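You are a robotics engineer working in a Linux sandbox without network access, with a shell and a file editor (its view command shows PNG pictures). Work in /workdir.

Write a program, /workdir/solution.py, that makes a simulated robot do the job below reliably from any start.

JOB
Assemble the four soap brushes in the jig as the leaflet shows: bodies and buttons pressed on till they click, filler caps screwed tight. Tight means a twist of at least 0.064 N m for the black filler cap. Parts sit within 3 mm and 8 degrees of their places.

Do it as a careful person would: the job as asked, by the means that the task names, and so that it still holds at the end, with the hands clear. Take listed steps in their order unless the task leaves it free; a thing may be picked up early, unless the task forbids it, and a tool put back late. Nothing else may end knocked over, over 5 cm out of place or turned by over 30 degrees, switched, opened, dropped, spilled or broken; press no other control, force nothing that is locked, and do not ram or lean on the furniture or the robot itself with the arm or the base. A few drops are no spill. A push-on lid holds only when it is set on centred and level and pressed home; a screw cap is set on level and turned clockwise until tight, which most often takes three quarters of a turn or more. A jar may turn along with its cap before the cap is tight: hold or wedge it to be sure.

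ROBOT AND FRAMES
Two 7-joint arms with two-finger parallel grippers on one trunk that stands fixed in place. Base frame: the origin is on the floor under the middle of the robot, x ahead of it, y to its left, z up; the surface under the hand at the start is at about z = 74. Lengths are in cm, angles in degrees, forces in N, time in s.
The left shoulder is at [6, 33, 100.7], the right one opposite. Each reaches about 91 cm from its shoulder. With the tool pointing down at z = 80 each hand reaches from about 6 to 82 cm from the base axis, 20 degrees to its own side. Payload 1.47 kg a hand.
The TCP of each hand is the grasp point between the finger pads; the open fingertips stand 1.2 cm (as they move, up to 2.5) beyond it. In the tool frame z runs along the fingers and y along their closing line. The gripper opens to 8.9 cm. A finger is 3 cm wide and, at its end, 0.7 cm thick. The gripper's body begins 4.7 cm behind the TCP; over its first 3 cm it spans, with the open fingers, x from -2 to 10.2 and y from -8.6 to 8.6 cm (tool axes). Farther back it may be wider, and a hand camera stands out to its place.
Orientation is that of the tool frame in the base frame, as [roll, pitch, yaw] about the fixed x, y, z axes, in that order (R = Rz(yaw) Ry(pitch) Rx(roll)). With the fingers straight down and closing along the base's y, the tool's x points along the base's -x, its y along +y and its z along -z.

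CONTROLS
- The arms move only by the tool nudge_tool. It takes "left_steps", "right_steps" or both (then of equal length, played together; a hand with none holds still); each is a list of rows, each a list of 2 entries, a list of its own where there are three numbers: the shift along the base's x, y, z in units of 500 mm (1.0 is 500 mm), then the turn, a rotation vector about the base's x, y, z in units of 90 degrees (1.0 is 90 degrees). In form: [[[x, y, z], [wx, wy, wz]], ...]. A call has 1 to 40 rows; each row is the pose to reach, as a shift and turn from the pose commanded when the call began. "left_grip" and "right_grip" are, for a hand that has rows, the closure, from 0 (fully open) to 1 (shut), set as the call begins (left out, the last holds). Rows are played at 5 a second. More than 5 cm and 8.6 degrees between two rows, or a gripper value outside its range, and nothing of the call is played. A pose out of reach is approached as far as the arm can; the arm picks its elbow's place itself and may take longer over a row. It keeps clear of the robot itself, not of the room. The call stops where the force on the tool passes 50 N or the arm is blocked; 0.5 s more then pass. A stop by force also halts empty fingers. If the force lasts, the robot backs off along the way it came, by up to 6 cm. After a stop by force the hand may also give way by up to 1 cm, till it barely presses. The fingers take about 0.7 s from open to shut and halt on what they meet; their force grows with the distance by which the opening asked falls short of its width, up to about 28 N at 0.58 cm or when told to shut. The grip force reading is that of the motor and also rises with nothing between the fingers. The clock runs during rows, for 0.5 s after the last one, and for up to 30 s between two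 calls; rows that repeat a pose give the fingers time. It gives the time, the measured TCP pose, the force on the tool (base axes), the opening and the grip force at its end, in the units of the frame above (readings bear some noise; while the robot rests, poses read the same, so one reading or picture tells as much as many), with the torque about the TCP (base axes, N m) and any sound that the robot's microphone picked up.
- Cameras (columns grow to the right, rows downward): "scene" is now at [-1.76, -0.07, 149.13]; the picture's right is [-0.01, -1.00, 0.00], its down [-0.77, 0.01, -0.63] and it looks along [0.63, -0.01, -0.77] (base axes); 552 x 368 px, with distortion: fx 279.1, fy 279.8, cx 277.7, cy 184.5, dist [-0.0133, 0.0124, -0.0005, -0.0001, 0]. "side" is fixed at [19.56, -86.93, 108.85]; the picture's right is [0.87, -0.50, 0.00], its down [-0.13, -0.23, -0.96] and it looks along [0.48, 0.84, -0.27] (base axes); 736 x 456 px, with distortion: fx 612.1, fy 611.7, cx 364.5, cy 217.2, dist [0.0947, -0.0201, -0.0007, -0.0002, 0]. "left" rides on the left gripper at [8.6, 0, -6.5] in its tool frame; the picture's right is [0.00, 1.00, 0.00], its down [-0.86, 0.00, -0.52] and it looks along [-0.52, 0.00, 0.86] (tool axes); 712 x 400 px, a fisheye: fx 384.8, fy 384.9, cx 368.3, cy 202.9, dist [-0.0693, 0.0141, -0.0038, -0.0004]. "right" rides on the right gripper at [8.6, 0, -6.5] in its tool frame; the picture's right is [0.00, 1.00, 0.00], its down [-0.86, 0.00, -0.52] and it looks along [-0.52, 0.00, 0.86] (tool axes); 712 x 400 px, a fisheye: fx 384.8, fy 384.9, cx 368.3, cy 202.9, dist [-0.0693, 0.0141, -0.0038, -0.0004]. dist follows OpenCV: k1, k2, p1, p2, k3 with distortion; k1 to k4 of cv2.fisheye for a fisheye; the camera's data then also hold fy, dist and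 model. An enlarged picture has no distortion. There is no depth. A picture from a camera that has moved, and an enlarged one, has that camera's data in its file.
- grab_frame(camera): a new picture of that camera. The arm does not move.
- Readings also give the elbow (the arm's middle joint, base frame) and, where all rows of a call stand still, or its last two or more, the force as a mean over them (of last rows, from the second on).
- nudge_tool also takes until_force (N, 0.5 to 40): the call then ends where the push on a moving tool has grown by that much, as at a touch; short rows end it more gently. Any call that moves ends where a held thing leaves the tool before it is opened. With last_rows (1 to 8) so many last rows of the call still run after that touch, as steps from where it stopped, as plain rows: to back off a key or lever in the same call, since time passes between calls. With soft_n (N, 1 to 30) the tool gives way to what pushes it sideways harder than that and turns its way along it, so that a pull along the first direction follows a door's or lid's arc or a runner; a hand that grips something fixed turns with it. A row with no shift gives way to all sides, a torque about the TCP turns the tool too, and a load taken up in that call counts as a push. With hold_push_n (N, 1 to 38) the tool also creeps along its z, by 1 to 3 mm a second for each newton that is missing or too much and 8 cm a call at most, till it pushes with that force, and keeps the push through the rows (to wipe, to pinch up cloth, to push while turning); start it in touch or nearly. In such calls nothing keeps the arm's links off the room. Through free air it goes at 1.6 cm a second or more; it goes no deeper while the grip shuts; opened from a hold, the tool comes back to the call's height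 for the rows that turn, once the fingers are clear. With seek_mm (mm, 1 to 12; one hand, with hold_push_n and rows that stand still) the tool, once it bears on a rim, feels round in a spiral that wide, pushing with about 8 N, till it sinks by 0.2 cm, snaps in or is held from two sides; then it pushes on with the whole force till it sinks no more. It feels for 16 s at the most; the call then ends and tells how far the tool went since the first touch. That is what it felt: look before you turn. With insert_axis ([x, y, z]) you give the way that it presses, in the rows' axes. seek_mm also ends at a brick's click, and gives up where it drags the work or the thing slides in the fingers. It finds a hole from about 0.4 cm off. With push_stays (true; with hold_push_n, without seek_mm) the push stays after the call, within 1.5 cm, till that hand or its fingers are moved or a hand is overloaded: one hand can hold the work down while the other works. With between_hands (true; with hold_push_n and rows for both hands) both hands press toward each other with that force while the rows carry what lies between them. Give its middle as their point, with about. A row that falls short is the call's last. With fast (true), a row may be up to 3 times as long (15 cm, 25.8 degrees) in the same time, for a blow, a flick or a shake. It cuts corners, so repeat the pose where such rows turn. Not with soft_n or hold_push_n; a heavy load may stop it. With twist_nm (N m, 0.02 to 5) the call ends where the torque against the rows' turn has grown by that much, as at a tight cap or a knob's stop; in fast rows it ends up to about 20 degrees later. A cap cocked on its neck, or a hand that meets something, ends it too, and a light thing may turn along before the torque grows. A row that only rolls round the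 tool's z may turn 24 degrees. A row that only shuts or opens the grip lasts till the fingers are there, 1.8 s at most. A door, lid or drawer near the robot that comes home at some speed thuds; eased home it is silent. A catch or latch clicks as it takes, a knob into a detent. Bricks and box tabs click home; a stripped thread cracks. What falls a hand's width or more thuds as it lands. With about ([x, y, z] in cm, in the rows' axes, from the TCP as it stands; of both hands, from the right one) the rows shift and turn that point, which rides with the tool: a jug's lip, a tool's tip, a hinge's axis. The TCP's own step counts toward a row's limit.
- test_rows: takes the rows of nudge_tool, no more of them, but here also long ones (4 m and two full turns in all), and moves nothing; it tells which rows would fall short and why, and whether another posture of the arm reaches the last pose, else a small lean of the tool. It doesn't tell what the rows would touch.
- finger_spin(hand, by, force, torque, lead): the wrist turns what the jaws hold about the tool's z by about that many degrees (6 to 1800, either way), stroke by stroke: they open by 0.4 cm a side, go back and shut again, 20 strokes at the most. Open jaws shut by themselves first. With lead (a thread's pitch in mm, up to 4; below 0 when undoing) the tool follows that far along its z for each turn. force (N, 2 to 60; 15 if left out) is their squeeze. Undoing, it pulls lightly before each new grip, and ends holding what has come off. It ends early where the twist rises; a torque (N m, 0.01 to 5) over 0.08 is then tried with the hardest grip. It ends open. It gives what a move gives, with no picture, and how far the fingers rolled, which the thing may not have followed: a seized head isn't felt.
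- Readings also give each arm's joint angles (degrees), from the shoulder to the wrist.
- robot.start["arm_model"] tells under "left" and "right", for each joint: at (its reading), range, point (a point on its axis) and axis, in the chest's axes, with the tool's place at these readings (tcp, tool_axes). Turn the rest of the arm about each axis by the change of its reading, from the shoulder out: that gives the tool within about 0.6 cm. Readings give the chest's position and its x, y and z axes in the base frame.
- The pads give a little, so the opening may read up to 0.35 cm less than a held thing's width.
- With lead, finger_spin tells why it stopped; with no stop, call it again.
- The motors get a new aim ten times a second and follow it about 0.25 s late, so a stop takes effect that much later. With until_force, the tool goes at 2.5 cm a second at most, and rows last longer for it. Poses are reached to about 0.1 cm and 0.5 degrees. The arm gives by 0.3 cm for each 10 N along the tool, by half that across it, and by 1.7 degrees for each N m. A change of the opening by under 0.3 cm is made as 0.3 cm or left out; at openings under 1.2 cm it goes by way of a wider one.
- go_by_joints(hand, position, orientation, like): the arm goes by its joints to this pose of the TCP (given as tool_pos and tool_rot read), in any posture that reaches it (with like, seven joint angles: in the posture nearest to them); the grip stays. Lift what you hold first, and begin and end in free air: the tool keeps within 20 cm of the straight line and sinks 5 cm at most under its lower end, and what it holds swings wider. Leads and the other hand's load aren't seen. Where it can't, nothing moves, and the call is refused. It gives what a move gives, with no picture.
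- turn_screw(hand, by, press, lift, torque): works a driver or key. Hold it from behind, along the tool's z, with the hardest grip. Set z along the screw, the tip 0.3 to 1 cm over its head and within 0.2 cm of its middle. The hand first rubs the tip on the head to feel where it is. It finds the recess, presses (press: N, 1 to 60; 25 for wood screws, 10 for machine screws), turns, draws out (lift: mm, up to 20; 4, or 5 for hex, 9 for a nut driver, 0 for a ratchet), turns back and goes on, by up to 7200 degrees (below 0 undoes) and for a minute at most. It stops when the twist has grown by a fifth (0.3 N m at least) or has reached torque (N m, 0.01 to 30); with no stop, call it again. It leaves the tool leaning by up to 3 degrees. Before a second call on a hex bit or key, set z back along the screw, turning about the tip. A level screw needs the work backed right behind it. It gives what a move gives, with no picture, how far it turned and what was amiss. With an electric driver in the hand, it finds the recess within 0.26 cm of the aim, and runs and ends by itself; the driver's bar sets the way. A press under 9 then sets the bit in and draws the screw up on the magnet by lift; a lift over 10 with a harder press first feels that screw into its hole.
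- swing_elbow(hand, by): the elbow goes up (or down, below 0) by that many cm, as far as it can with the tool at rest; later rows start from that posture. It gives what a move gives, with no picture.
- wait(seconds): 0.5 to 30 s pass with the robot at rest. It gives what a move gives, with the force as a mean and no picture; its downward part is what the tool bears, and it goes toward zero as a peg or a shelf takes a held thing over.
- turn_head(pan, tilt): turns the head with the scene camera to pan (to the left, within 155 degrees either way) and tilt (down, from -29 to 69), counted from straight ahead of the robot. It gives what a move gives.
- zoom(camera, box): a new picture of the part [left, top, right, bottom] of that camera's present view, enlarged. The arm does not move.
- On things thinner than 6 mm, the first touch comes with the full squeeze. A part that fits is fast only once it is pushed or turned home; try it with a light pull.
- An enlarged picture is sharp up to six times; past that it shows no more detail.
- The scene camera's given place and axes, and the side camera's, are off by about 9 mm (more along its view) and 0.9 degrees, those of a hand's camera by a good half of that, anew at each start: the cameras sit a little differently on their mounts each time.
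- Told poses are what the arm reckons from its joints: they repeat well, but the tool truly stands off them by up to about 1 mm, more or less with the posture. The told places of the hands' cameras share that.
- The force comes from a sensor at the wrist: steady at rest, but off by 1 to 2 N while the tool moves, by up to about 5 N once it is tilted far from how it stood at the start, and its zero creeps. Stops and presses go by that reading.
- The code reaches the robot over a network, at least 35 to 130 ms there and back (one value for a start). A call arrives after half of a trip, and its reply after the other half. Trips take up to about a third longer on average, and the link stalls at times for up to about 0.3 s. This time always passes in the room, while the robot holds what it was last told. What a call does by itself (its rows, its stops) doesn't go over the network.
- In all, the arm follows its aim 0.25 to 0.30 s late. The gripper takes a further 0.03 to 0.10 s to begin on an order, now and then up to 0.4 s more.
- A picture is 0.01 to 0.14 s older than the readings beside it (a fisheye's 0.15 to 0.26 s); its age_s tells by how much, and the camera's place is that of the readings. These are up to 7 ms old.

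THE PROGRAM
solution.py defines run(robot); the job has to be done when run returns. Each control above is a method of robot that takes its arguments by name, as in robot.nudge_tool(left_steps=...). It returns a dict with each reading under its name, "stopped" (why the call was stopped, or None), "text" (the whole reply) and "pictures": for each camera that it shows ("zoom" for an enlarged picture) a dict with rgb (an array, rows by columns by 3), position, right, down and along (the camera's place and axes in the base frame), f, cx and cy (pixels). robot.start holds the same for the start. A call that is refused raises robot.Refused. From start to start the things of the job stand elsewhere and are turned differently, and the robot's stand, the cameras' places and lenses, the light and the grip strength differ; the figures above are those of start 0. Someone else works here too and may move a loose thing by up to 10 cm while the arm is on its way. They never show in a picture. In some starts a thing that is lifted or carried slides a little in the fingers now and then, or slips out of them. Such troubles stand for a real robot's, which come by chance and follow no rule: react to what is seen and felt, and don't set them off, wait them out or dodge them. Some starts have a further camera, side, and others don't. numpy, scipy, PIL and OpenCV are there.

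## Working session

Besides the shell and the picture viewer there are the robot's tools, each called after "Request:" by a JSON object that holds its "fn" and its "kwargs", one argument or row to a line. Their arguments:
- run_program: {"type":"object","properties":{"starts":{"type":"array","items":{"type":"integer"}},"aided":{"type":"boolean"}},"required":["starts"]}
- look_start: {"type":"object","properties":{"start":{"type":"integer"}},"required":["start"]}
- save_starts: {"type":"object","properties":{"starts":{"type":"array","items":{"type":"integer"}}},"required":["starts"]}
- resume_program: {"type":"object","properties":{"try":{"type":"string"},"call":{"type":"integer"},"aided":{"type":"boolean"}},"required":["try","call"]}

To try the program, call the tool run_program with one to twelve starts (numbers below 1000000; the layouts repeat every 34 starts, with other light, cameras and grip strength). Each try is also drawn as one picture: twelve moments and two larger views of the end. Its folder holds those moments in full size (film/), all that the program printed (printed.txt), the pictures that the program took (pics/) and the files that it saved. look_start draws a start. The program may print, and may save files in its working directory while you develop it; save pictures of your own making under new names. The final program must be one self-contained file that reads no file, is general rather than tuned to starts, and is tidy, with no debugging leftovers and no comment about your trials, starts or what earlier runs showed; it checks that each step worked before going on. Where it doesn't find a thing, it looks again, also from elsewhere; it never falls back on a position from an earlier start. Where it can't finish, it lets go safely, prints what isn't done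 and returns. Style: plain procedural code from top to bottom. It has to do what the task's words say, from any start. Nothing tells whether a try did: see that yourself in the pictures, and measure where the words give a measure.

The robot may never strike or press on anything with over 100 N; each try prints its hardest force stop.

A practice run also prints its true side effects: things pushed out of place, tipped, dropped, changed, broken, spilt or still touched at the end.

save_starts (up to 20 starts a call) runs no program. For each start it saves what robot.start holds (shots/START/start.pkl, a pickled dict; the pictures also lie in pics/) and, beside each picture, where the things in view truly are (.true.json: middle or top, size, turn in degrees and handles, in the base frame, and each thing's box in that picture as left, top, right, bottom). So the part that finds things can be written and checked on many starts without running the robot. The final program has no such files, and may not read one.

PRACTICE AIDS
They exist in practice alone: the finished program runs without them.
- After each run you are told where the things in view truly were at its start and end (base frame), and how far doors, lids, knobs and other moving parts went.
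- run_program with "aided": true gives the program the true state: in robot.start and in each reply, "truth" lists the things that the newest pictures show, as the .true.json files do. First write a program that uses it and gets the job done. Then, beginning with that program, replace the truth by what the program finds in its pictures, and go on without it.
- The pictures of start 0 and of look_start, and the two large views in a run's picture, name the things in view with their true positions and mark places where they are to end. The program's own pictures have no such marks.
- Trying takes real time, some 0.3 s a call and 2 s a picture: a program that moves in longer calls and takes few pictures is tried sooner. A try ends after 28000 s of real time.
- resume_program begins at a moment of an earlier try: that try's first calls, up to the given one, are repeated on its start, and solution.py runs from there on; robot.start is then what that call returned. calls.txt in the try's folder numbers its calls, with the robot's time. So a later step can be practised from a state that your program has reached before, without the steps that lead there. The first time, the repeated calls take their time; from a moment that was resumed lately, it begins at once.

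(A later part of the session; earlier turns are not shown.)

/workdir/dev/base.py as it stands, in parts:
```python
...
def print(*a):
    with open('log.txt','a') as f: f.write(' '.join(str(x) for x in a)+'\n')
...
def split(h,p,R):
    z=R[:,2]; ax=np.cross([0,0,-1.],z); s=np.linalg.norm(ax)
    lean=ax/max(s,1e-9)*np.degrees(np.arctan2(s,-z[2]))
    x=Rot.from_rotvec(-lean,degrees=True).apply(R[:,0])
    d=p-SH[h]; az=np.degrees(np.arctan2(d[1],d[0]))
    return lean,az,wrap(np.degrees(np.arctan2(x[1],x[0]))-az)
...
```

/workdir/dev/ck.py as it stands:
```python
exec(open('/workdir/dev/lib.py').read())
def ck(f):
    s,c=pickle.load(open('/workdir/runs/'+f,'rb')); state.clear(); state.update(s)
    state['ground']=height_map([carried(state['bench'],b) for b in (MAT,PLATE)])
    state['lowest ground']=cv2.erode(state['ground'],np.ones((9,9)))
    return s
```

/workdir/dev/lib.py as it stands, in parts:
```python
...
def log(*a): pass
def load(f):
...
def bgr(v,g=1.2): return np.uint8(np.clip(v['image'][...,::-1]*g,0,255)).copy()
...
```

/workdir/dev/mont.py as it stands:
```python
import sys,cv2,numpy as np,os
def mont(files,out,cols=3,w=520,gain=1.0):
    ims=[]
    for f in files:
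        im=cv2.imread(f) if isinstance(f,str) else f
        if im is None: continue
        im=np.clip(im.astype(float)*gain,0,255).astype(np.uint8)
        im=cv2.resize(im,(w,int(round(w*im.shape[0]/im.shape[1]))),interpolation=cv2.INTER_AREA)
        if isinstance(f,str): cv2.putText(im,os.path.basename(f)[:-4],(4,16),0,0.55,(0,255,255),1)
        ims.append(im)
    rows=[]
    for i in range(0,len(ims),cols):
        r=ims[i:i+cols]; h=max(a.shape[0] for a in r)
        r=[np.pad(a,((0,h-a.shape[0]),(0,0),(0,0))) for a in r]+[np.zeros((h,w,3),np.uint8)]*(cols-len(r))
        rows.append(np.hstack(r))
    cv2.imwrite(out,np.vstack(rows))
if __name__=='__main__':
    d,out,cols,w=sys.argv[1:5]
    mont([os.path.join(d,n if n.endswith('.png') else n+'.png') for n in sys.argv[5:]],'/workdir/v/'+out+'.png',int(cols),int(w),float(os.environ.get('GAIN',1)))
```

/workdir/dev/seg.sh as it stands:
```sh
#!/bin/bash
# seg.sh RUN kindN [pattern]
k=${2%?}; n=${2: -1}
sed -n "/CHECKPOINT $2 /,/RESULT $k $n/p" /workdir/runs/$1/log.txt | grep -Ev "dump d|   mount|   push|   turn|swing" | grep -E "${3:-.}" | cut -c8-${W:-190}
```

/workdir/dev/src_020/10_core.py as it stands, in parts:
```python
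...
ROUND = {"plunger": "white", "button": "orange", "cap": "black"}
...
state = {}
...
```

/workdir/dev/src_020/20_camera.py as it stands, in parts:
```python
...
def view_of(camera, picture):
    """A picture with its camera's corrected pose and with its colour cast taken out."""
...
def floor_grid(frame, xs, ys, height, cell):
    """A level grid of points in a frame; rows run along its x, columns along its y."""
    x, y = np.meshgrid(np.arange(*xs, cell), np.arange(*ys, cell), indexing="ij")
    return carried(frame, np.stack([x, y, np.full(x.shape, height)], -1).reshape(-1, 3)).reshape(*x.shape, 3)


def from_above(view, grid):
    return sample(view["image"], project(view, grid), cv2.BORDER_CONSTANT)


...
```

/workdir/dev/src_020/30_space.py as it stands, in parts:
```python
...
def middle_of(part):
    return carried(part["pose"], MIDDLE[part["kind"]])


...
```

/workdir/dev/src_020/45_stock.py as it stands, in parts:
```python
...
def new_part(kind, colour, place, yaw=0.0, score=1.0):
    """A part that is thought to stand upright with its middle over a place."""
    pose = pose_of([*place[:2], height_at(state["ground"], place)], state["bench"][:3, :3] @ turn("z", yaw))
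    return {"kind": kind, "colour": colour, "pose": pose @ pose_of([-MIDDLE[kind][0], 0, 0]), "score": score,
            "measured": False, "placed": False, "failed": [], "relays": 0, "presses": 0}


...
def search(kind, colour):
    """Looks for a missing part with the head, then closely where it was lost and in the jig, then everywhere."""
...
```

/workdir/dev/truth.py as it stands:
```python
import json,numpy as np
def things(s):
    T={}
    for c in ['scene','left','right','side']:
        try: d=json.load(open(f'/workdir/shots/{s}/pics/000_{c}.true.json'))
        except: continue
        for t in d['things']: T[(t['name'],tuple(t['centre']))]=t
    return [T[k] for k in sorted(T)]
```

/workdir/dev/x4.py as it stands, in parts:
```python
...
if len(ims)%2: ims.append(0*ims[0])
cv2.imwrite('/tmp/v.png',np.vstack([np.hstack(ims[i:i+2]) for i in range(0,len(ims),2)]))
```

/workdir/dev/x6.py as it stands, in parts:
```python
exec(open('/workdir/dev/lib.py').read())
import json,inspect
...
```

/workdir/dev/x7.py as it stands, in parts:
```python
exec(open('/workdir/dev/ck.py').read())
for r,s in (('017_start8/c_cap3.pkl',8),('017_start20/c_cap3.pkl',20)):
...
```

```bash
cd /workdir; cat > dev/x8.py <<'E'
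exec(open('/workdir/dev/lib.py').read())
import re
ims=[]
for a in sys.argv[2:]:
    s,name=a.split(':'); d='/workdir/runs/%s_start%s/'%(sys.argv[1],s)
    T=open(d+'log.txt').read(); seg=T[T.index('CHECKPOINT %s '%name):T.index('RESULT %s %s'%(name[:-1],name[-1]))]
    f=re.findall(r'dump (d\d+_survey)',seg)[-2:]
    out=0
    for g,side in zip(f,(0,1)):
        D=load(d+g+'.pkl'); v=D['views'][0]
        grid=floor_grid(state['bench'],(-22,24),(-30,30),0,0.1)
        im=from_above(v,grid)[::-1,::-1,::-1]
        m=(grid[::-1,::-1,1]-state['bench'][1,3]>0)==side
        out=out+im*m[...,None]
    im=np.uint8(np.clip(out*1.25,0,255)).copy(); cv2.putText(im,a,(4,450),0,0.7,(0,255,255),2); ims.append(im)
mont(ims,'/tmp/v.png',3,600)
E
python dev/x8.py 020 1:pad1 1:pad2 6:pad2 8:pad2 19:pad2 22:pad2 10:body1 13:body1 14:body0 20:body1 18:body1 8:body1
```

```text
(no output)
```

View /tmp/v.png

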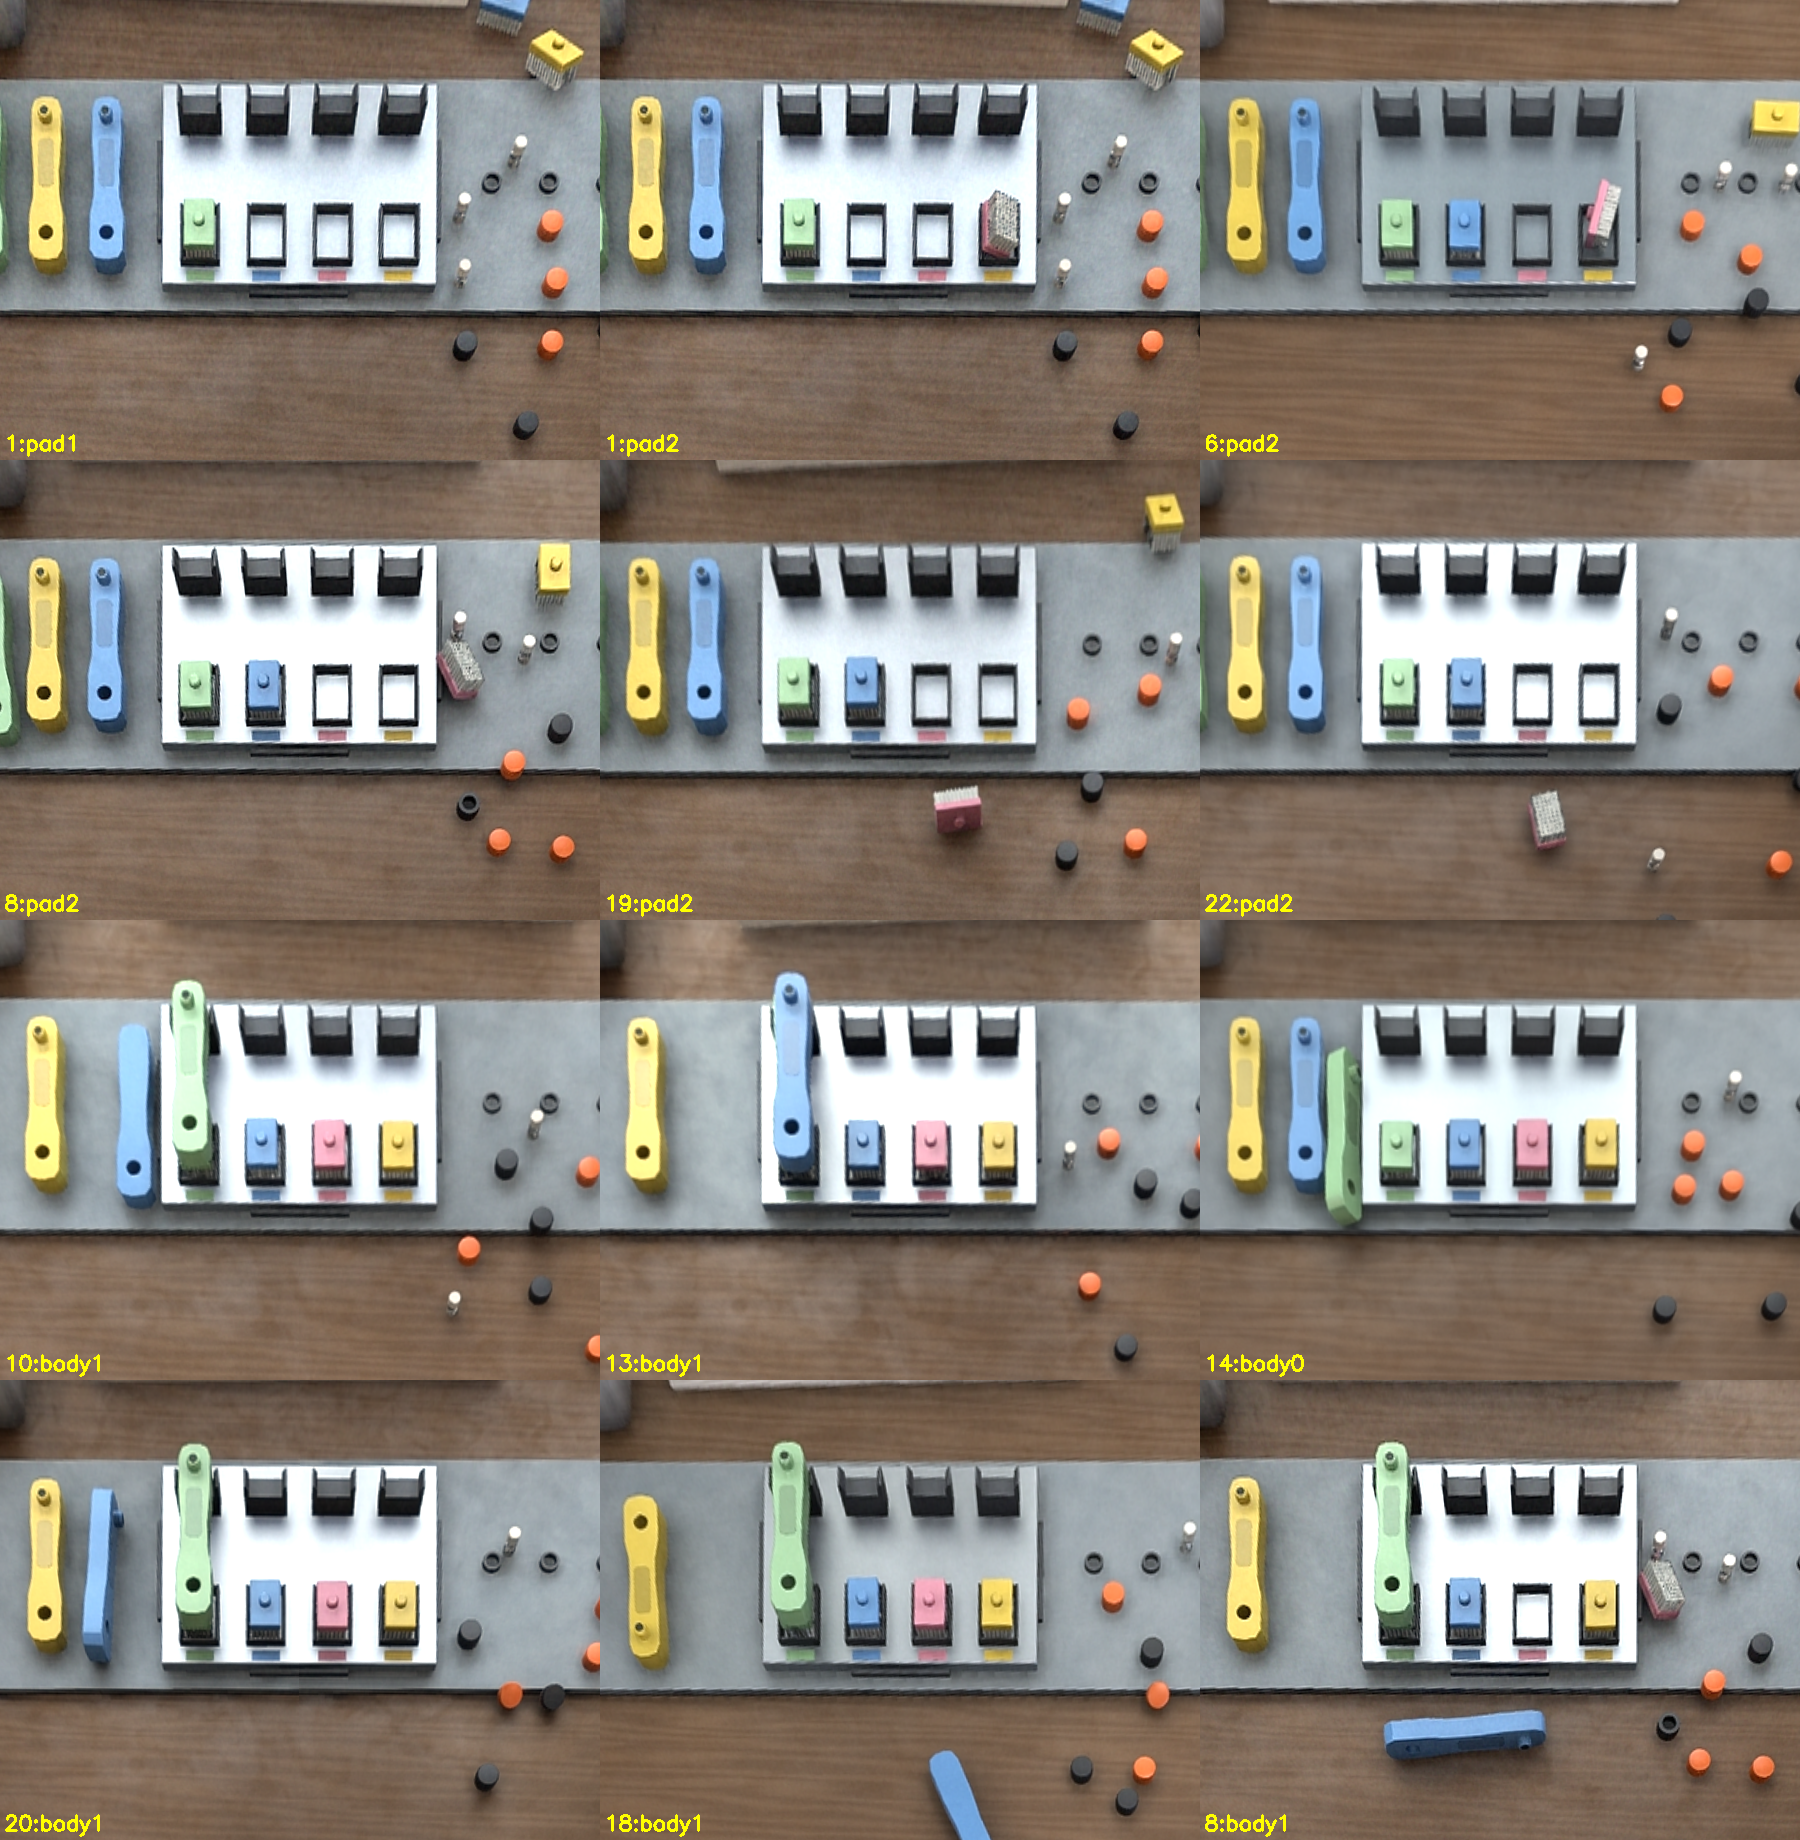

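```bash
cd /workdir; for a in 1:pad2 6:pad2 8:pad2 19:pad2 22:pad2 10:body1 13:body1 14:body0 20:body1 13:plunger3 13:button2 23:cap2; do s=${a%:*}; echo "== $a"; W=175 dev/seg.sh 020_start$s ${a#*:} "DROP|LOST|FOUND|NO PLAN|GRIP|locate ${a#*:}XX|locate $(echo ${a#*:} | tr -d 0-9) " | sed -n '/LOST/,$p' | grep -v " 6 -> .*share \(-\|0.[0-4]\)" | cut -c1-170 | head -7; done
```

```text
== 1:pad2
#357 LOST pad [ 61.86 -16.63  83.57] None 0.0
#369 locate pad pink right [ 60.81 -15.07  77.99] 1.70 -> [ 61.06 -13.47  77.88] tilt 95.9 dir -90 yaw 0.3 share 0.75 | err [-0.03  0.93  0.15] true tilt 86 yaw 0.0
#369 FOUND? pad [(array([ 0.05, -9.91,  1.55]), 96)]
#377 LOST pad [ 57.29 -11.81  83.34] stopped in row 5 (right hand): the held thing left the tool; the commanded pose is now the measured one 0.0
#389 locate pad pink right [ 58.07 -12.1   77.99] 1.70 -> [ 59.79 -10.82  77.52] tilt 55.4 dir -90 yaw -179.9 share 0.50 | err [-1.2   3.31  0.75] true tilt 155 yaw -18
#391 locate pad pink right [ 58.07 -12.1   77.99] 1.70 -> [ 59.73 -10.49  77.9 ] tilt 57.7 dir -89 yaw 87.4 share 0.38 | err [-1.25  3.62  1.1 ] true tilt 155 yaw -180.
#395 locate pad pink right [ 59.74 -13.82  77.99] 1.70 -> [ 60.99 -15.38  79.26] tilt 168.3 dir 87 yaw 0.5 share 0.54 | err [0.   0.08 0.49] true tilt 155 yaw -180.0
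== 6:pad2
#180 LOST pad [ 57.6  -11.34  83.8 ] None 0.0
#192 locate pad pink right [ 57.44 -11.01  78.01] 1.70 -> [ 56.33 -11.85  78.05] tilt 83.7 dir 76 yaw 164.3 share 0.81 | err [ 0.04 -0.19  0.09] true tilt 86 yaw -87.0
#192 FOUND? pad [(array([ 0.77, -9.52,  2.09]), 84)]
#192 NO PLAN pad 2 1
#201 locate pad pink right [ 56.78 -10.07  78.26] 1.70 -> [57.16 -8.43 78.03] tilt 97.5 dir -103 yaw 165.0 share 0.68 | err [ 0.27  0.71 -0.24] true tilt 86 yaw -87.0
#201 NO PLAN pad 2 1
== 8:pad2
#180 LOST pad [53.53 -7.4  83.45] None 0.0
#192 locate pad pink right [52.73 -7.53 77.9 ] 1.70 -> [ 54.88 -11.14  79.22] tilt 89.6 dir 117 yaw -155.2 share 0.32 | err [0.69 1.52 2.93] true tilt 153 yaw 24.0
#194 locate pad pink right [52.73 -7.53 77.9 ] 1.70 -> [ 54.49 -11.26  79.02] tilt 91.7 dir 109 yaw -149.4 share 0.29 | err [0.47 1.47 2.68] true tilt 153 yaw 24.0
#198 locate pad pink right [ 52.2  -10.57  76.7 ] 1.70 -> [ 53.55 -11.42  74.53] tilt 0.4 dir -15 yaw 24.0 share 0.54 | err [-0.04  0.08 -0.47] true tilt 153 yaw 24.0
#200 locate pad pink right [ 52.2  -10.57  76.7 ] 1.70 -> [ 53.69 -11.66  78.03] tilt 171.8 dir 116 yaw -156.0 share 0.60 | err [0.01 0.   0.44] true tilt 153 yaw 24.0
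#200 FOUND? pad [(array([  2.56, -15.94,   0.14]), 172)]
#205 GRIP FAILED
== 19:pad2
#186 LOST pad [63.1   3.5  83.68] None 0.0
#198 locate pad pink left [63.1   3.54 77.94] 1.70 -> [64.36  5.25 77.1 ] tilt 84.9 dir -180 yaw 90.1 share 0.33 | err [-3.04 -7.65 -0.18] true tilt 0 yaw 0.0
#200 locate pad pink left [63.1   3.54 77.94] 1.70 -> [63.99  5.08 77.13] tilt 87.6 dir 175 yaw 95.8 share -0.02 | err [7.59 1.59 1.68] true tilt 86 yaw 98.0
#204 locate pad pink left [54.46  3.53 75.84] 1.70 -> [56.77  3.76 75.8 ] tilt 36.5 dir -164 yaw 95.6 share 0.50 | err [ 0.93 -0.05  1.35] true tilt 86 yaw 98.0
#206 locate pad pink left [54.46  3.53 75.84] 1.70 -> [54.61  3.43 74.8 ] tilt 39.2 dir 9 yaw 98.3 share 0.44 | err [ 0.33 -0.04  0.3 ] true tilt 86 yaw 98.0
#206 FOUND? pad []
#215 locate pad pink left [54.46  3.53 75.84] 1.70 -> [55.3   3.14 78.5 ] tilt 159.4 dir 41 yaw -86.1 share 0.49 | err [ 0.54 -0.16  1.78] true tilt 86 yaw 98.0
== 22:pad2
#183 LOST pad [52.52 -9.52 83.59] None 0.0
#195 locate pad pink right [52.53 -9.52 78.12] 1.70 -> [54.13 -8.95 77.69] tilt 87.8 dir 179 yaw -25.0 share 0.14 | err [-3.27 -6.73  0.34] true tilt 0 yaw 0.0
#197 locate pad pink right [52.53 -9.52 78.12] 1.70 -> [50.43 -8.88 77.99] tilt 93.1 dir -0 yaw -176.7 share 0.21 | err [-4.37 -6.68  0.52] true tilt 0 yaw 0.0
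#197 FOUND? pad []
#285 locate pad pink left [56.18 29.93 76.92] 1.70 -> [57.65 32.92 77.45] tilt 61.9 dir -90 yaw 88.9 share 0.40 | err [ 1.56 27.37  0.66] true tilt 0 yaw 0.0
#287 locate pad pink left [56.18 29.93 76.92] 1.70 -> [56.29 31.43 78.02] tilt 90.7 dir -90 yaw -0.2 share 0.40 | err [ 0.19 25.73  0.6 ] true tilt 0 yaw 0.0
#297 locate pad pink left [56.11 31.7  76.92] 1.70 -> [55.87 31.98 78.84] tilt 175.3 dir -97 yaw -180.0 share 0.43 | err [-0.24 27.48  0.14] true tilt 0 yaw 0.0
== 10:body1
#336 LOST body [54.54 21.37 86.43] None 0.0
#348 locate body blue left [59.93 25.91 75.85] 1.70 -> [54.29 25.85 75.24] tilt 5.3 dir -132 yaw -1.1 share 0.67 | err [-0.15  0.06  0.96] true tilt 177 yaw 179.0
#348 FOUND? body [(array([ 3.6, 16.1,  0.5]), 5)]
#348 NO PLAN body 1 1
#357 locate body blue left [59.52 25.69 76.55] 1.70 -> [54.38 25.79 75.15] tilt 4.4 dir -138 yaw -1.1 share 0.68 | err [-0.06  0.01  0.84] true tilt 177 yaw 179.0
#357 NO PLAN body 1 1
== 13:body1
#350 LOST body [54.24 18.64 86.25] None 0.0
#362 locate body blue left [59.53 18.61 77.07] 1.70 -> [64.59 18.49 79.97] tilt 179.5 dir 39 yaw 176.7 share 0.29 | err [-2.14 -0.6  -1.07] true tilt 0 yaw 0.0
#364 locate body blue left [59.53 18.61 77.07] 1.70 -> [64.6  18.51 79.92] tilt 179.8 dir -118 yaw 176.9 share 0.27 | err [-2.15 -0.6  -1.08] true tilt 0 yaw 0.0
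#364 FOUND? body []
#453 NO PLAN body 1 0
#542 NO PLAN body 1 0
== 14:body0
#364 LOST body [54.04 14.91 85.47] stopped in row 11 (left hand): the held thing left the tool; the commanded pose is now the measured one 0.0
#376 locate body green left [59.35 14.91 75.91] 1.70 -> [63.71 14.71 79.27] tilt 178.1 dir 75 yaw 179.7 share 0.42 | err [0.77 0.28 0.82] true tilt 66 yaw -2.0
#378 locate body green left [59.35 14.91 75.91] 1.70 -> [52.45 14.86 78.54] tilt 169.9 dir -99 yaw 0.5 share 0.44 | err [0.17 0.17 0.01] true tilt 66 yaw -2.0
#378 FOUND? body []
#387 locate body green left [57.83 15.2  75.91] 1.70 -> [52.2  15.06 78.  ] tilt 177.0 dir -87 yaw -0.6 share 0.66 | err [-0.05  0.43 -0.39] true tilt 66 yaw -2.0
#387 NO PLAN body 0 1
#396 locate body green left [57.5  14.95 77.01] 1.70 -> [63.74 14.68 79.49] tilt 176.8 dir 77 yaw 179.8 share 0.42 | err [0.81 0.27 1.03] true tilt 66 yaw -2.0
== 20:body1
#292 LOST body [49.51 10.73 86.17] None 0.0
#304 locate body blue left [55.13 19.18 75.88] 1.70 -> [49.7  20.42 76.85] tilt 91.1 dir -93 yaw -3.1 share 0.81 | err [-0.04 -0.07  0.24] true tilt 90 yaw -93.0
#304 FOUND? body [(array([ 3.96, 19.54,  0.48]), 90)]
#304 NO PLAN body 1 1
#313 locate body blue left [54.93 19.13 76.56] 1.70 -> [49.7  20.46 76.82] tilt 91.0 dir -93 yaw -3.1 share 0.82 | err [-0.04 -0.03  0.21] true tilt 90 yaw -93.0
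#313 NO PLAN body 1 1
== 13:plunger3
#724 LOST plunger [53.23 -4.24 85.92] None 0.0
#736 locate plunger white left [23.85 42.05 75.17] 1.70 -> [22.13 44.93 74.18] tilt 90.3 dir -90 yaw -0.1 share -0.07 | err [-34.07  24.43  -5.72] true tilt 0 yaw 139.0
#738 locate plunger white left [23.85 42.05 75.17] 1.70 -> [23.28 42.03 73.78] tilt 89.2 dir 90 yaw -0.2 share -0.36 | err [-32.91  23.93  -6.1 ] true tilt 0 yaw 139.0
#746 locate plunger white left [24.05 39.86 75.17] 1.70 -> [23.83 41.25 78.42] tilt 173.2 dir 161 yaw -171.9 share -0.21 | err [-32.51  22.    -2.67] true tilt 0 yaw 13
#748 locate plunger white left [24.05 39.86 75.17] 1.70 -> [23.62 40.38 78.07] tilt 159.5 dir 172 yaw -172.4 share -0.20 | err [-33.    21.13  -2.95] true tilt 0 yaw 13
#763 locate plunger white right [53.27 -4.21 77.27] 1.70 -> [53.21 -4.13 76.85] tilt 88.6 dir 9 yaw 110.8 share 0.62 | err [ 0.1  -0.04  0.18] true tilt 90 yaw -171.0
#763 FOUND? plunger [(array([-11.39, -39.31,  -0.9 ]), 0), (array([ -1.61, -13.42,   0.6 ]), 90)]
== 13:button2
#985 LOST button [54.97  2.37 86.65] None 0.0
#1025 locate button orange left [54.98  2.38 76.72] 1.70 -> [55.03  2.87 77.75] tilt 159.7 dir -91 yaw -56.8 share 0.75 
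#1032 FOUND? button [(array([-0.97, -6.84,  1.07]), 160), (array([-7.77, 13.73, -1.  ]), 90), (array([-15.59,   1.97,  -1.45]), 180)]
#1032 NO PLAN button 2 3
#1061 locate button orange left [48.23 23.21 75.07] 1.70 -> [47.86 22.72 75.03] tilt 86.7 dir 61 yaw -28.7 share 0.70 
#1069 locate button orange left [40.41 11.44 74.62] 1.70 -> [40.52 11.44 75.44] tilt 174.5 dir 165 yaw 63.2 share 0.75 
#1073 locate button orange left [55.03  2.64 77.14] 1.70 -> [55.07  2.87 77.76] tilt 157.5 dir -95 yaw -63.7 share 0.71 
== 23:cap2
#1309 LOST cap [64.89  0.8  86.83] None 0.0
#1321 locate cap black left [64.85  0.81 76.8 ] 1.70 -> [65.21  1.89 77.91] tilt 65.3 dir 81 yaw -8.3 share 0.44 | err [ -0.49 -12.18   0.9 ] true tilt 106 yaw 85.0
#1323 locate cap black left [64.85  0.81 76.8 ] 1.70 -> [63.2   1.8  78.48] tilt 79.4 dir -79 yaw 9.9 share 0.12 | err [ -2.46 -13.57   1.31] true tilt 106 yaw 85.0
#1330 locate cap black right [ 66.88 -15.6   75.6 ] 1.70 -> [ 67.38 -16.41  73.91] tilt 31.8 dir 76 yaw -2.0 share 0.00 | err [  1.67 -30.75  -2.8 ] true tilt 106 yaw 8
#1332 locate cap black right [ 66.88 -15.6   75.6 ] 1.70 -> [ 67.67 -15.73  73.88] tilt 3.5 dir -178 yaw -175.0 share -0.00 | err [  1.83 -30.43  -2.73] true tilt 106 y
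#1336 locate cap black right [ 66.97 -27.2   75.6 ] 1.70 -> [ 67.29 -27.87  73.81] tilt 29.1 dir 60 yaw -9.3 share 0.04 | err [  1.66 -42.27  -2.88] true tilt 106 yaw 8
#1338 locate cap black right [ 66.97 -27.2   75.6 ] 1.70 -> [ 67.56 -27.15  73.69] tilt 6.3 dir -113 yaw -73.5 share -0.01 | err [  1.73 -41.92  -2.92] true tilt 106 ya
```

```bash
cd /workdir; cat > dev/x9.py <<'E'
# list dumps after a given call number:  run call  -> montage of views
exec(open('/workdir/dev/lib.py').read())
import re
def dump_at(run,call):
    for l in open('/workdir/runs/%s/log.txt'%run):
        m=re.search(r'#(\d+) +dump (\S+)',l)
        if m and int(m.group(1))==call and 'survey' not in l: return '/workdir/runs/%s/%s.pkl'%(run,m.group(2))
if __name__=='__main__':
    ims=[]
    for a in sys.argv[2:]:
        s,c=a.split(':'); f=dump_at('%s_start%s'%(sys.argv[1],s),int(c)); D=load(f); print(a,f[-30:])
        for v in D['views']:
            im=bgr(v); h,w=im.shape[:2]; n=max(h,w); im=np.pad(im,((0,n-h),(0,n-w),(0,0))); im=cv2.resize(im,(300,300),interpolation=cv2.INTER_AREA); cv2.putText(im,a,(4,20),0,0.6,(0,255,255),2); ims.append(im)
        ims+=[np.zeros((300,300,3),np.uint8)]*(3-len(D['views']))
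    mont(ims,'/tmp/v.png',6,300)
E
python dev/x9.py 020 1:397 8:200 19:206 13:364 14:378 23:1323; W=150 dev/seg.sh 020_start1 pad2 "locate pad" | sed -n 3,6p;  W=150 dev/seg.sh 020_start22 pad2 "survey|locate pad" | head -22
```

```text
1:397 r/runs/020_start1/d051_pad.pkl
#391 locate pad pink right [ 58.07 -12.1   77.99] 1.70 -> [ 59.73 -10.49  77.9 ] tilt 57.7 dir -89 yaw 87.4 share 0.38 | err [-1.25  3.62  1.1 
#395 locate pad pink right [ 59.74 -13.82  77.99] 1.70 -> [ 60.99 -15.38  79.26] tilt 168.3 dir 87 yaw 0.5 share 0.54 | err [0.   0.08 0.49] tr
#397 locate pad pink right [ 59.74 -13.82  77.99] 1.70 -> [ 61.   -14.99  79.53] tilt 178.4 dir -95 yaw -179.8 share 0.56 | err [0.   0.18 0.73
#406 locate pad pink right [ 59.74 -13.82  77.99] 1.70 -> [ 61.07 -14.39  79.64] tilt 160.5 dir -92 yaw -0.0 share 0.52 | err [0.06 0.38 0.92] 
#190 survey [('pad', 1), ('body', 4), ('plunger', 16), ('button', 5), ('cap', 9)]
#195 locate pad pink right [52.53 -9.52 78.12] 1.70 -> [54.13 -8.95 77.69] tilt 87.8 dir 179 yaw -25.0 share 0.14 | err [-3.27 -6.73  0.34] tru
#197 locate pad pink right [52.53 -9.52 78.12] 1.70 -> [50.43 -8.88 77.99] tilt 93.1 dir -0 yaw -176.7 share 0.21 | err [-4.37 -6.68  0.52] tru
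#201 survey [('pad', 1), ('body', 4), ('plunger', 16), ('button', 5), ('cap', 9)]
#206 locate pad pink right [52.53 -9.52 78.12] 6 -> [50.08 -7.98 79.26] tilt 87.8 dir -4 yaw 87.1 share 0.37 | err [-4.72 -5.86  1.91] true til
#208 locate pad pink right [52.53 -9.52 78.12] 6 -> [50.37 -8.9  77.83] tilt 91.4 dir -0 yaw 135.3 share 0.13 | err [7.37 1.49 2.49] true tilt 
#212 locate pad pink right [ 55.97 -15.45  78.12] 6 -> [54.24 -9.68 77.49] tilt 86.9 dir 180 yaw 90.0 share 0.44 | err [-3.16 -7.48  0.16] true
#214 locate pad pink right [ 55.97 -15.45  78.12] 6 -> [54.24 -9.68 77.49] tilt 86.9 dir 180 yaw 89.9 share 0.39 | err [-3.16 -7.48  0.16] true
#218 locate pad pink right [ 66.97 -15.46  78.12] 6 -> [ 62.73 -20.55  78.88] tilt 35.3 dir -131 yaw 68.6 share 0.10 | err [  6.14 -18.92   2.5
#220 locate pad pink right [ 66.97 -15.46  78.12] 6 -> [ 63.52 -19.82  80.04] tilt 85.4 dir -173 yaw 80.3 share 0.08 | err [  6.13 -17.77   2.7
#224 locate pad pink right [55.98 -5.45 78.12] 6 -> [54.24 -8.76 78.66] tilt 91.7 dir -180 yaw 142.1 share 0.39 | err [-3.16 -6.57  1.22] true 
#226 locate pad pink right [55.98 -5.45 78.12] 6 -> [54.24 -8.42 78.72] tilt 91.5 dir -179 yaw 99.8 share 0.28 | err [-3.16 -6.24  1.29] true t
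#230 locate pad pink right [66.98 -5.46 78.12] 6 -> [60.36 -9.38 76.07] tilt 90.7 dir -68 yaw 20.0 share -0.39 | err [ 4.74 -8.39 -1.35] true t
#232 locate pad pink right [66.98 -5.46 78.12] 6 -> [59.62 -9.81 76.09] tilt 89.5 dir -48 yaw 44.2 share -0.39 | err [ 4.39 -8.58 -1.3 ] true t
#239 locate pad pink left [55.99  4.55 78.12] 6 -> [57.76 -1.53 80.56] tilt 90.3 dir -176 yaw 109.9 share 0.24 | err [0.36 0.58 3.15] true tilt
#241 locate pad pink left [55.99  4.55 78.12] 6 -> [56.64 -1.61 79.82] tilt 52.1 dir 166 yaw 136.5 share 0.19 | err [-0.45  0.84  3.21] true ti
#245 locate pad pink left [66.99  4.54 78.12] 6 -> [61.86  0.51 76.16] tilt 86.1 dir -116 yaw 121.2 share -0.37 | err [ 5.2   1.54 -1.16] true 
#247 locate pad pink left [66.99  4.54 78.12] 6 -> [61.78  0.57 76.15] tilt 88.8 dir -115 yaw -22.5 share -0.37 | err [ 5.13  1.59 -1.22] true 
#285 locate pad pink left [56.18 29.93 76.92] 1.70 -> [57.65 32.92 77.45] tilt 61.9 dir -90 yaw 88.9 share 0.40 | err [ 1.56 27.37  0.66] true 
#287 locate pad pink left [56.18 29.93 76.92] 1.70 -> [56.29 31.43 78.02] tilt 90.7 dir -90 yaw -0.2 share 0.40 | err [ 0.19 25.73  0.6 ] true 
#297 locate pad pink left [56.11 31.7  76.92] 1.70 -> [55.87 31.98 78.84] tilt 175.3 dir -97 yaw -180.0 share 0.43 | err [-0.24 27.48  0.14] tr
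#299 locate pad pink left [56.11 31.7  76.92] 1.70 -> [55.82 32.04 78.8 ] tilt 173.4 dir -91 yaw -180.0 share 0.41 | err [-0.28 27.49  0.11] trTraceback (most recent call last):
  File "/workdir/dev/x9.py", line 11, in <module>
    s,c=a.split(':'); f=dump_at('%s_start%s'%(sys.argv[1],s),int(c)); D=load(f); print(a,f[-30:])
                                                                        ~~~~^^^
  File "<string>", line 8, in load
TypeError: expected str, bytes or os.PathLike object, not NoneType
```

View /tmp/v.png

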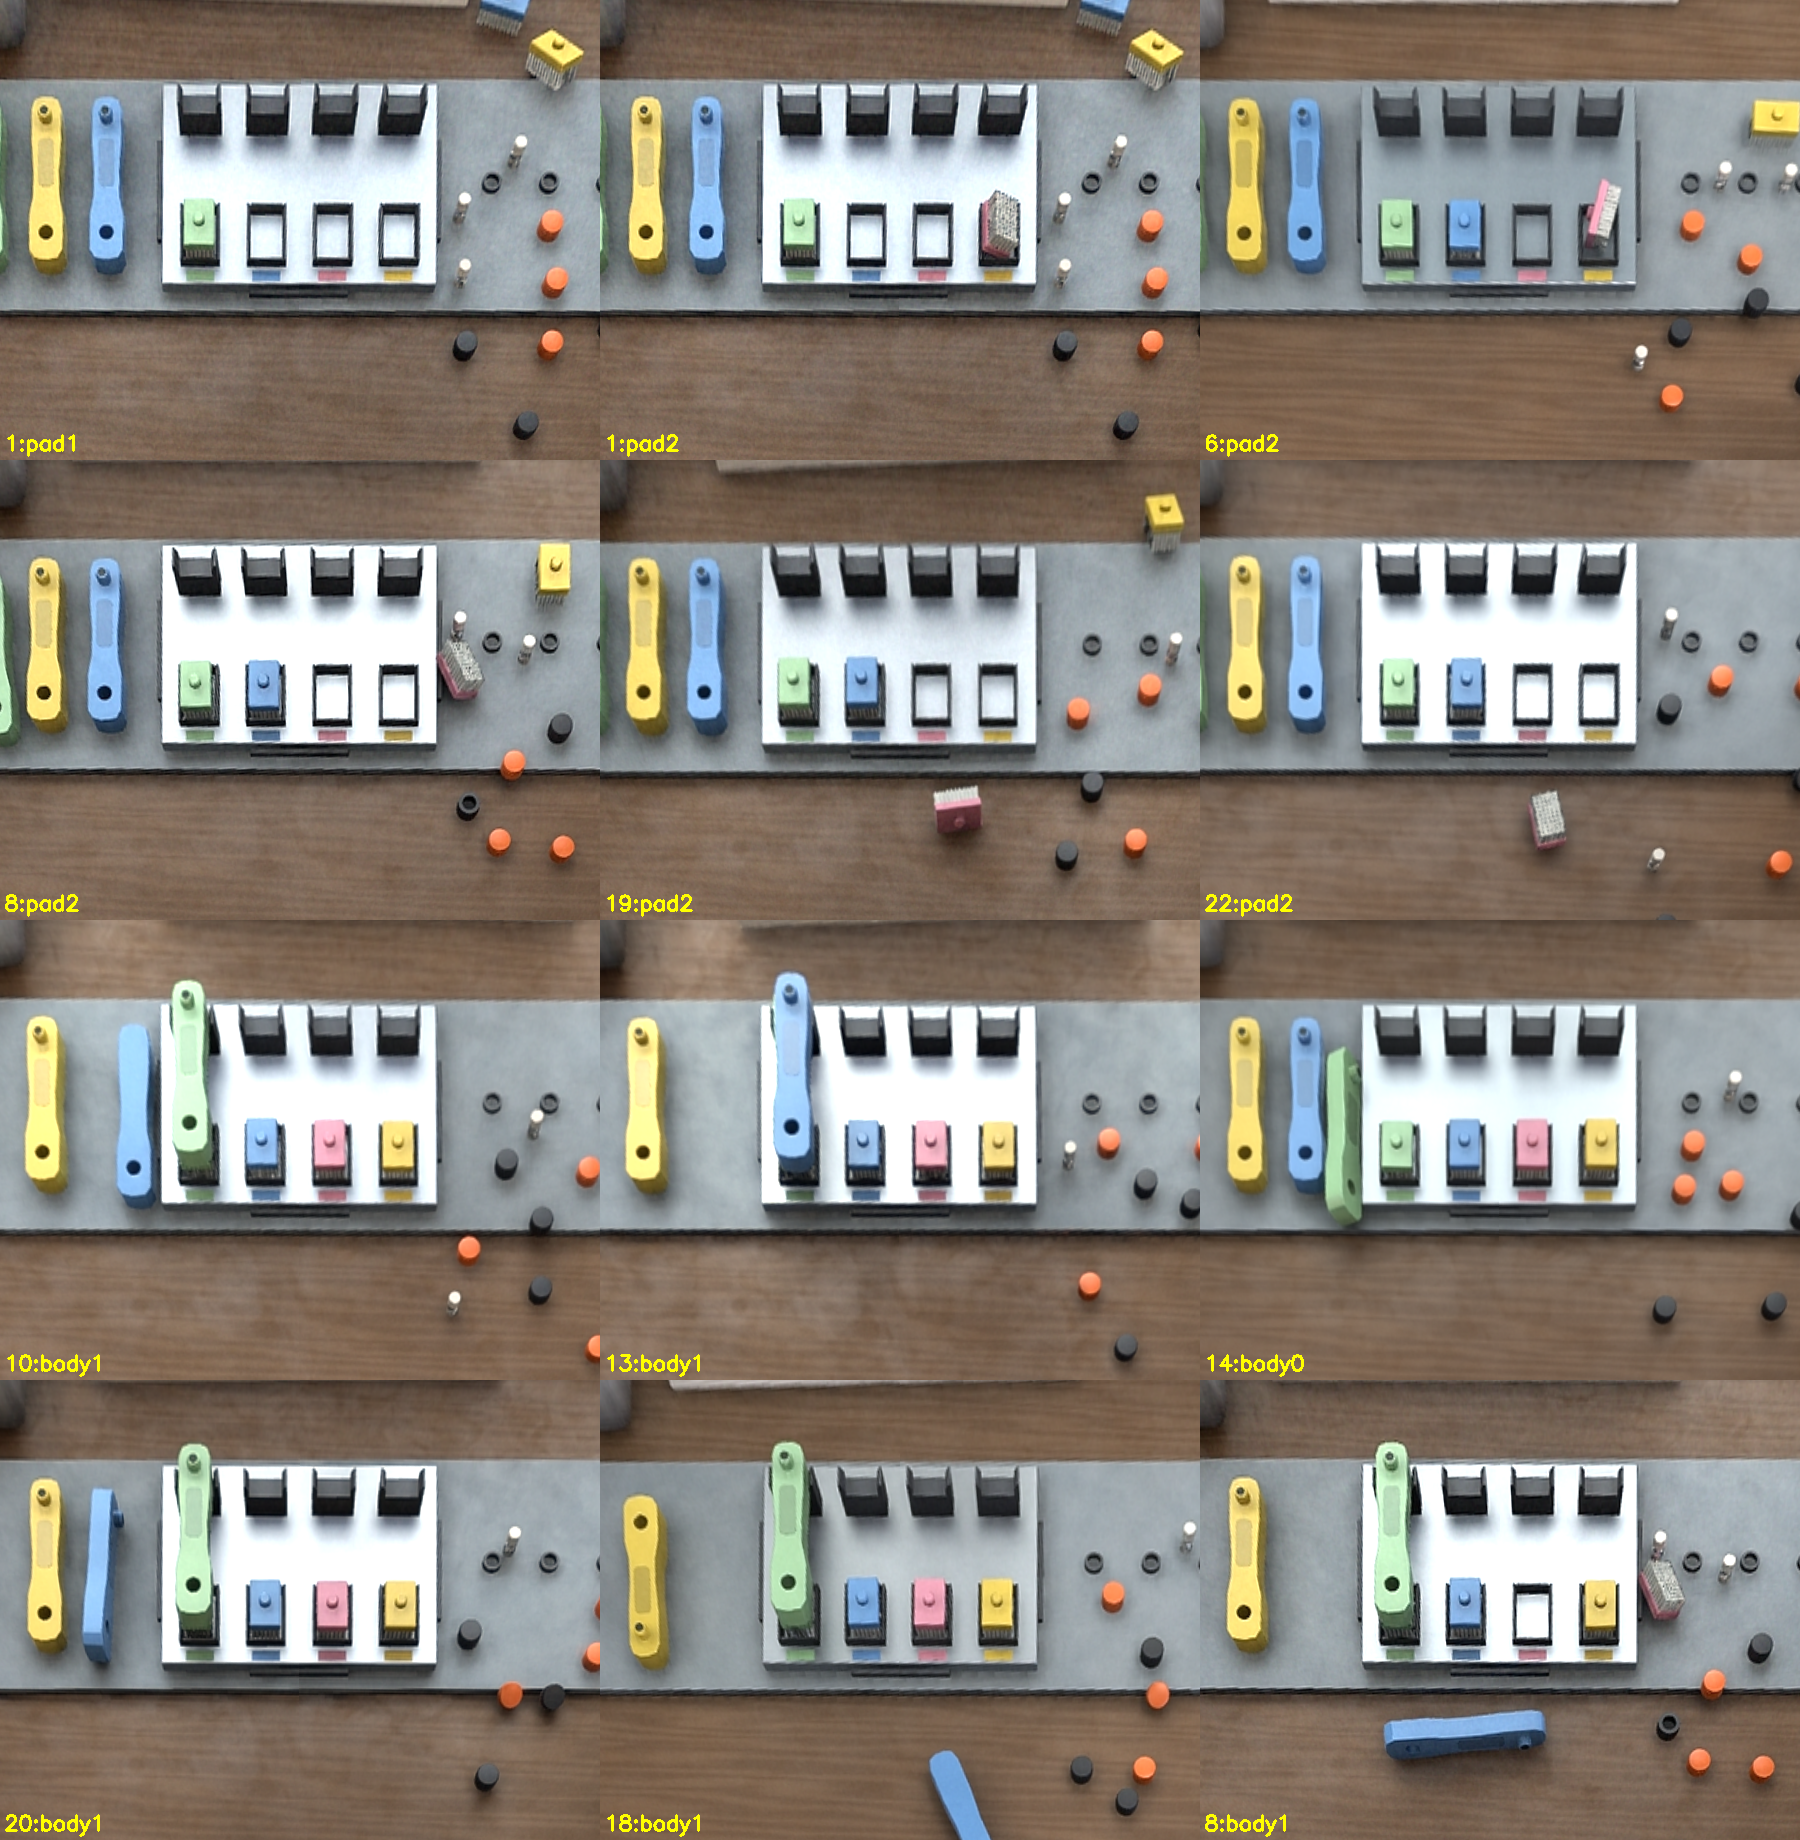

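```bash
cd /workdir; cat > dev/pv.py <<'E'
exec(open('/workdir/dev/ck.py').read())
import re,json,copy
def zooms(run):
    d='/workdir/runs/%s/'%run
    calls=[int(l.split()[0]) for l in open(d+'calls.txt') if l.split()[-1]=='zoom']
    P=sorted(glob.glob(d+'pics/*_zoom.png'),key=lambda f:int(os.path.basename(f).split('_')[0]))
    assert len(calls)==len(P),(len(calls),len(P))
    return dict(zip(calls,P))
def zview(f,cam):
    p=json.load(open(f[:-4]+'.json')); p['rgb']=cv2.imread(f)[...,::-1]
    return view_of(cam,p)
def locate_case(run,call):
    """state at the checkpoint before, the part and views of the locate that was logged at this call"""
    L=open('/workdir/runs/%s/log.txt'%run).read().split('\n'); name='pad0'
    for i,l in enumerate(L):
        if 'CHECKPOINT' in l: name=l.split()[3]
        if re.search(r'#%d locate'%call,l): break
    ck('%s/c_%s.pkl'%(run,name))
    m=re.search(r'locate (\w+) (\w+) (\w+) \[(.*?)\] (\S+)',l); kind,colour,hand=m.group(1,2,3); place=np.array(m.group(4).split(),float)
    prev=[x for x in L[:i] if ' locate ' in x][-1:]
    n=3 if prev and m.group(0) in prev[0] and call-int(re.search(r'#(\d+)',prev[0]).group(1))<=3 else 2
    Z=zooms(run); cs=[c for c in sorted(Z) if c<=call][-n:]
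    views=[zview(Z[c],hand) for c in cs]
    part=new_part(kind,colour,place); part['pose'][2,3]+=place[2]-middle_of(part)[2]
    state['parts']=[p for p in state['parts'] if p['placed'] or kind in ROUND and p['kind']!=kind or kind not in ROUND and (p['kind'],p['colour'])!=(kind,colour)]
    return views,part,float(m.group(5)),l
def tile(im,text,n=300):
    h,w=im.shape[:2]; k=max(h,w); im=cv2.resize(np.pad(im,((0,k-h),(0,k-w),(0,0))),(n,n),interpolation=cv2.INTER_AREA); cv2.putText(im,text,(4,20),0,0.6,(0,255,255),2); return im
E
cat > dev/x9.py <<'E'
exec(open('/workdir/dev/pv.py').read())
ims=[]
for a in sys.argv[2:]:
    s,c=a.split(':'); views,part,slack,l=locate_case('%s_start%s'%(sys.argv[1],s),int(c))
    ims+=[tile(bgr(v),a) for v in views]+[np.zeros((300,300,3),np.uint8)]*(3-len(views))
mont(ims,'/tmp/v.png',6,300)
E
python dev/x9.py 020 1:397 8:200 19:206 6:192 10:348 14:378 23:1323 13:1025
```

```text
(no output)
```

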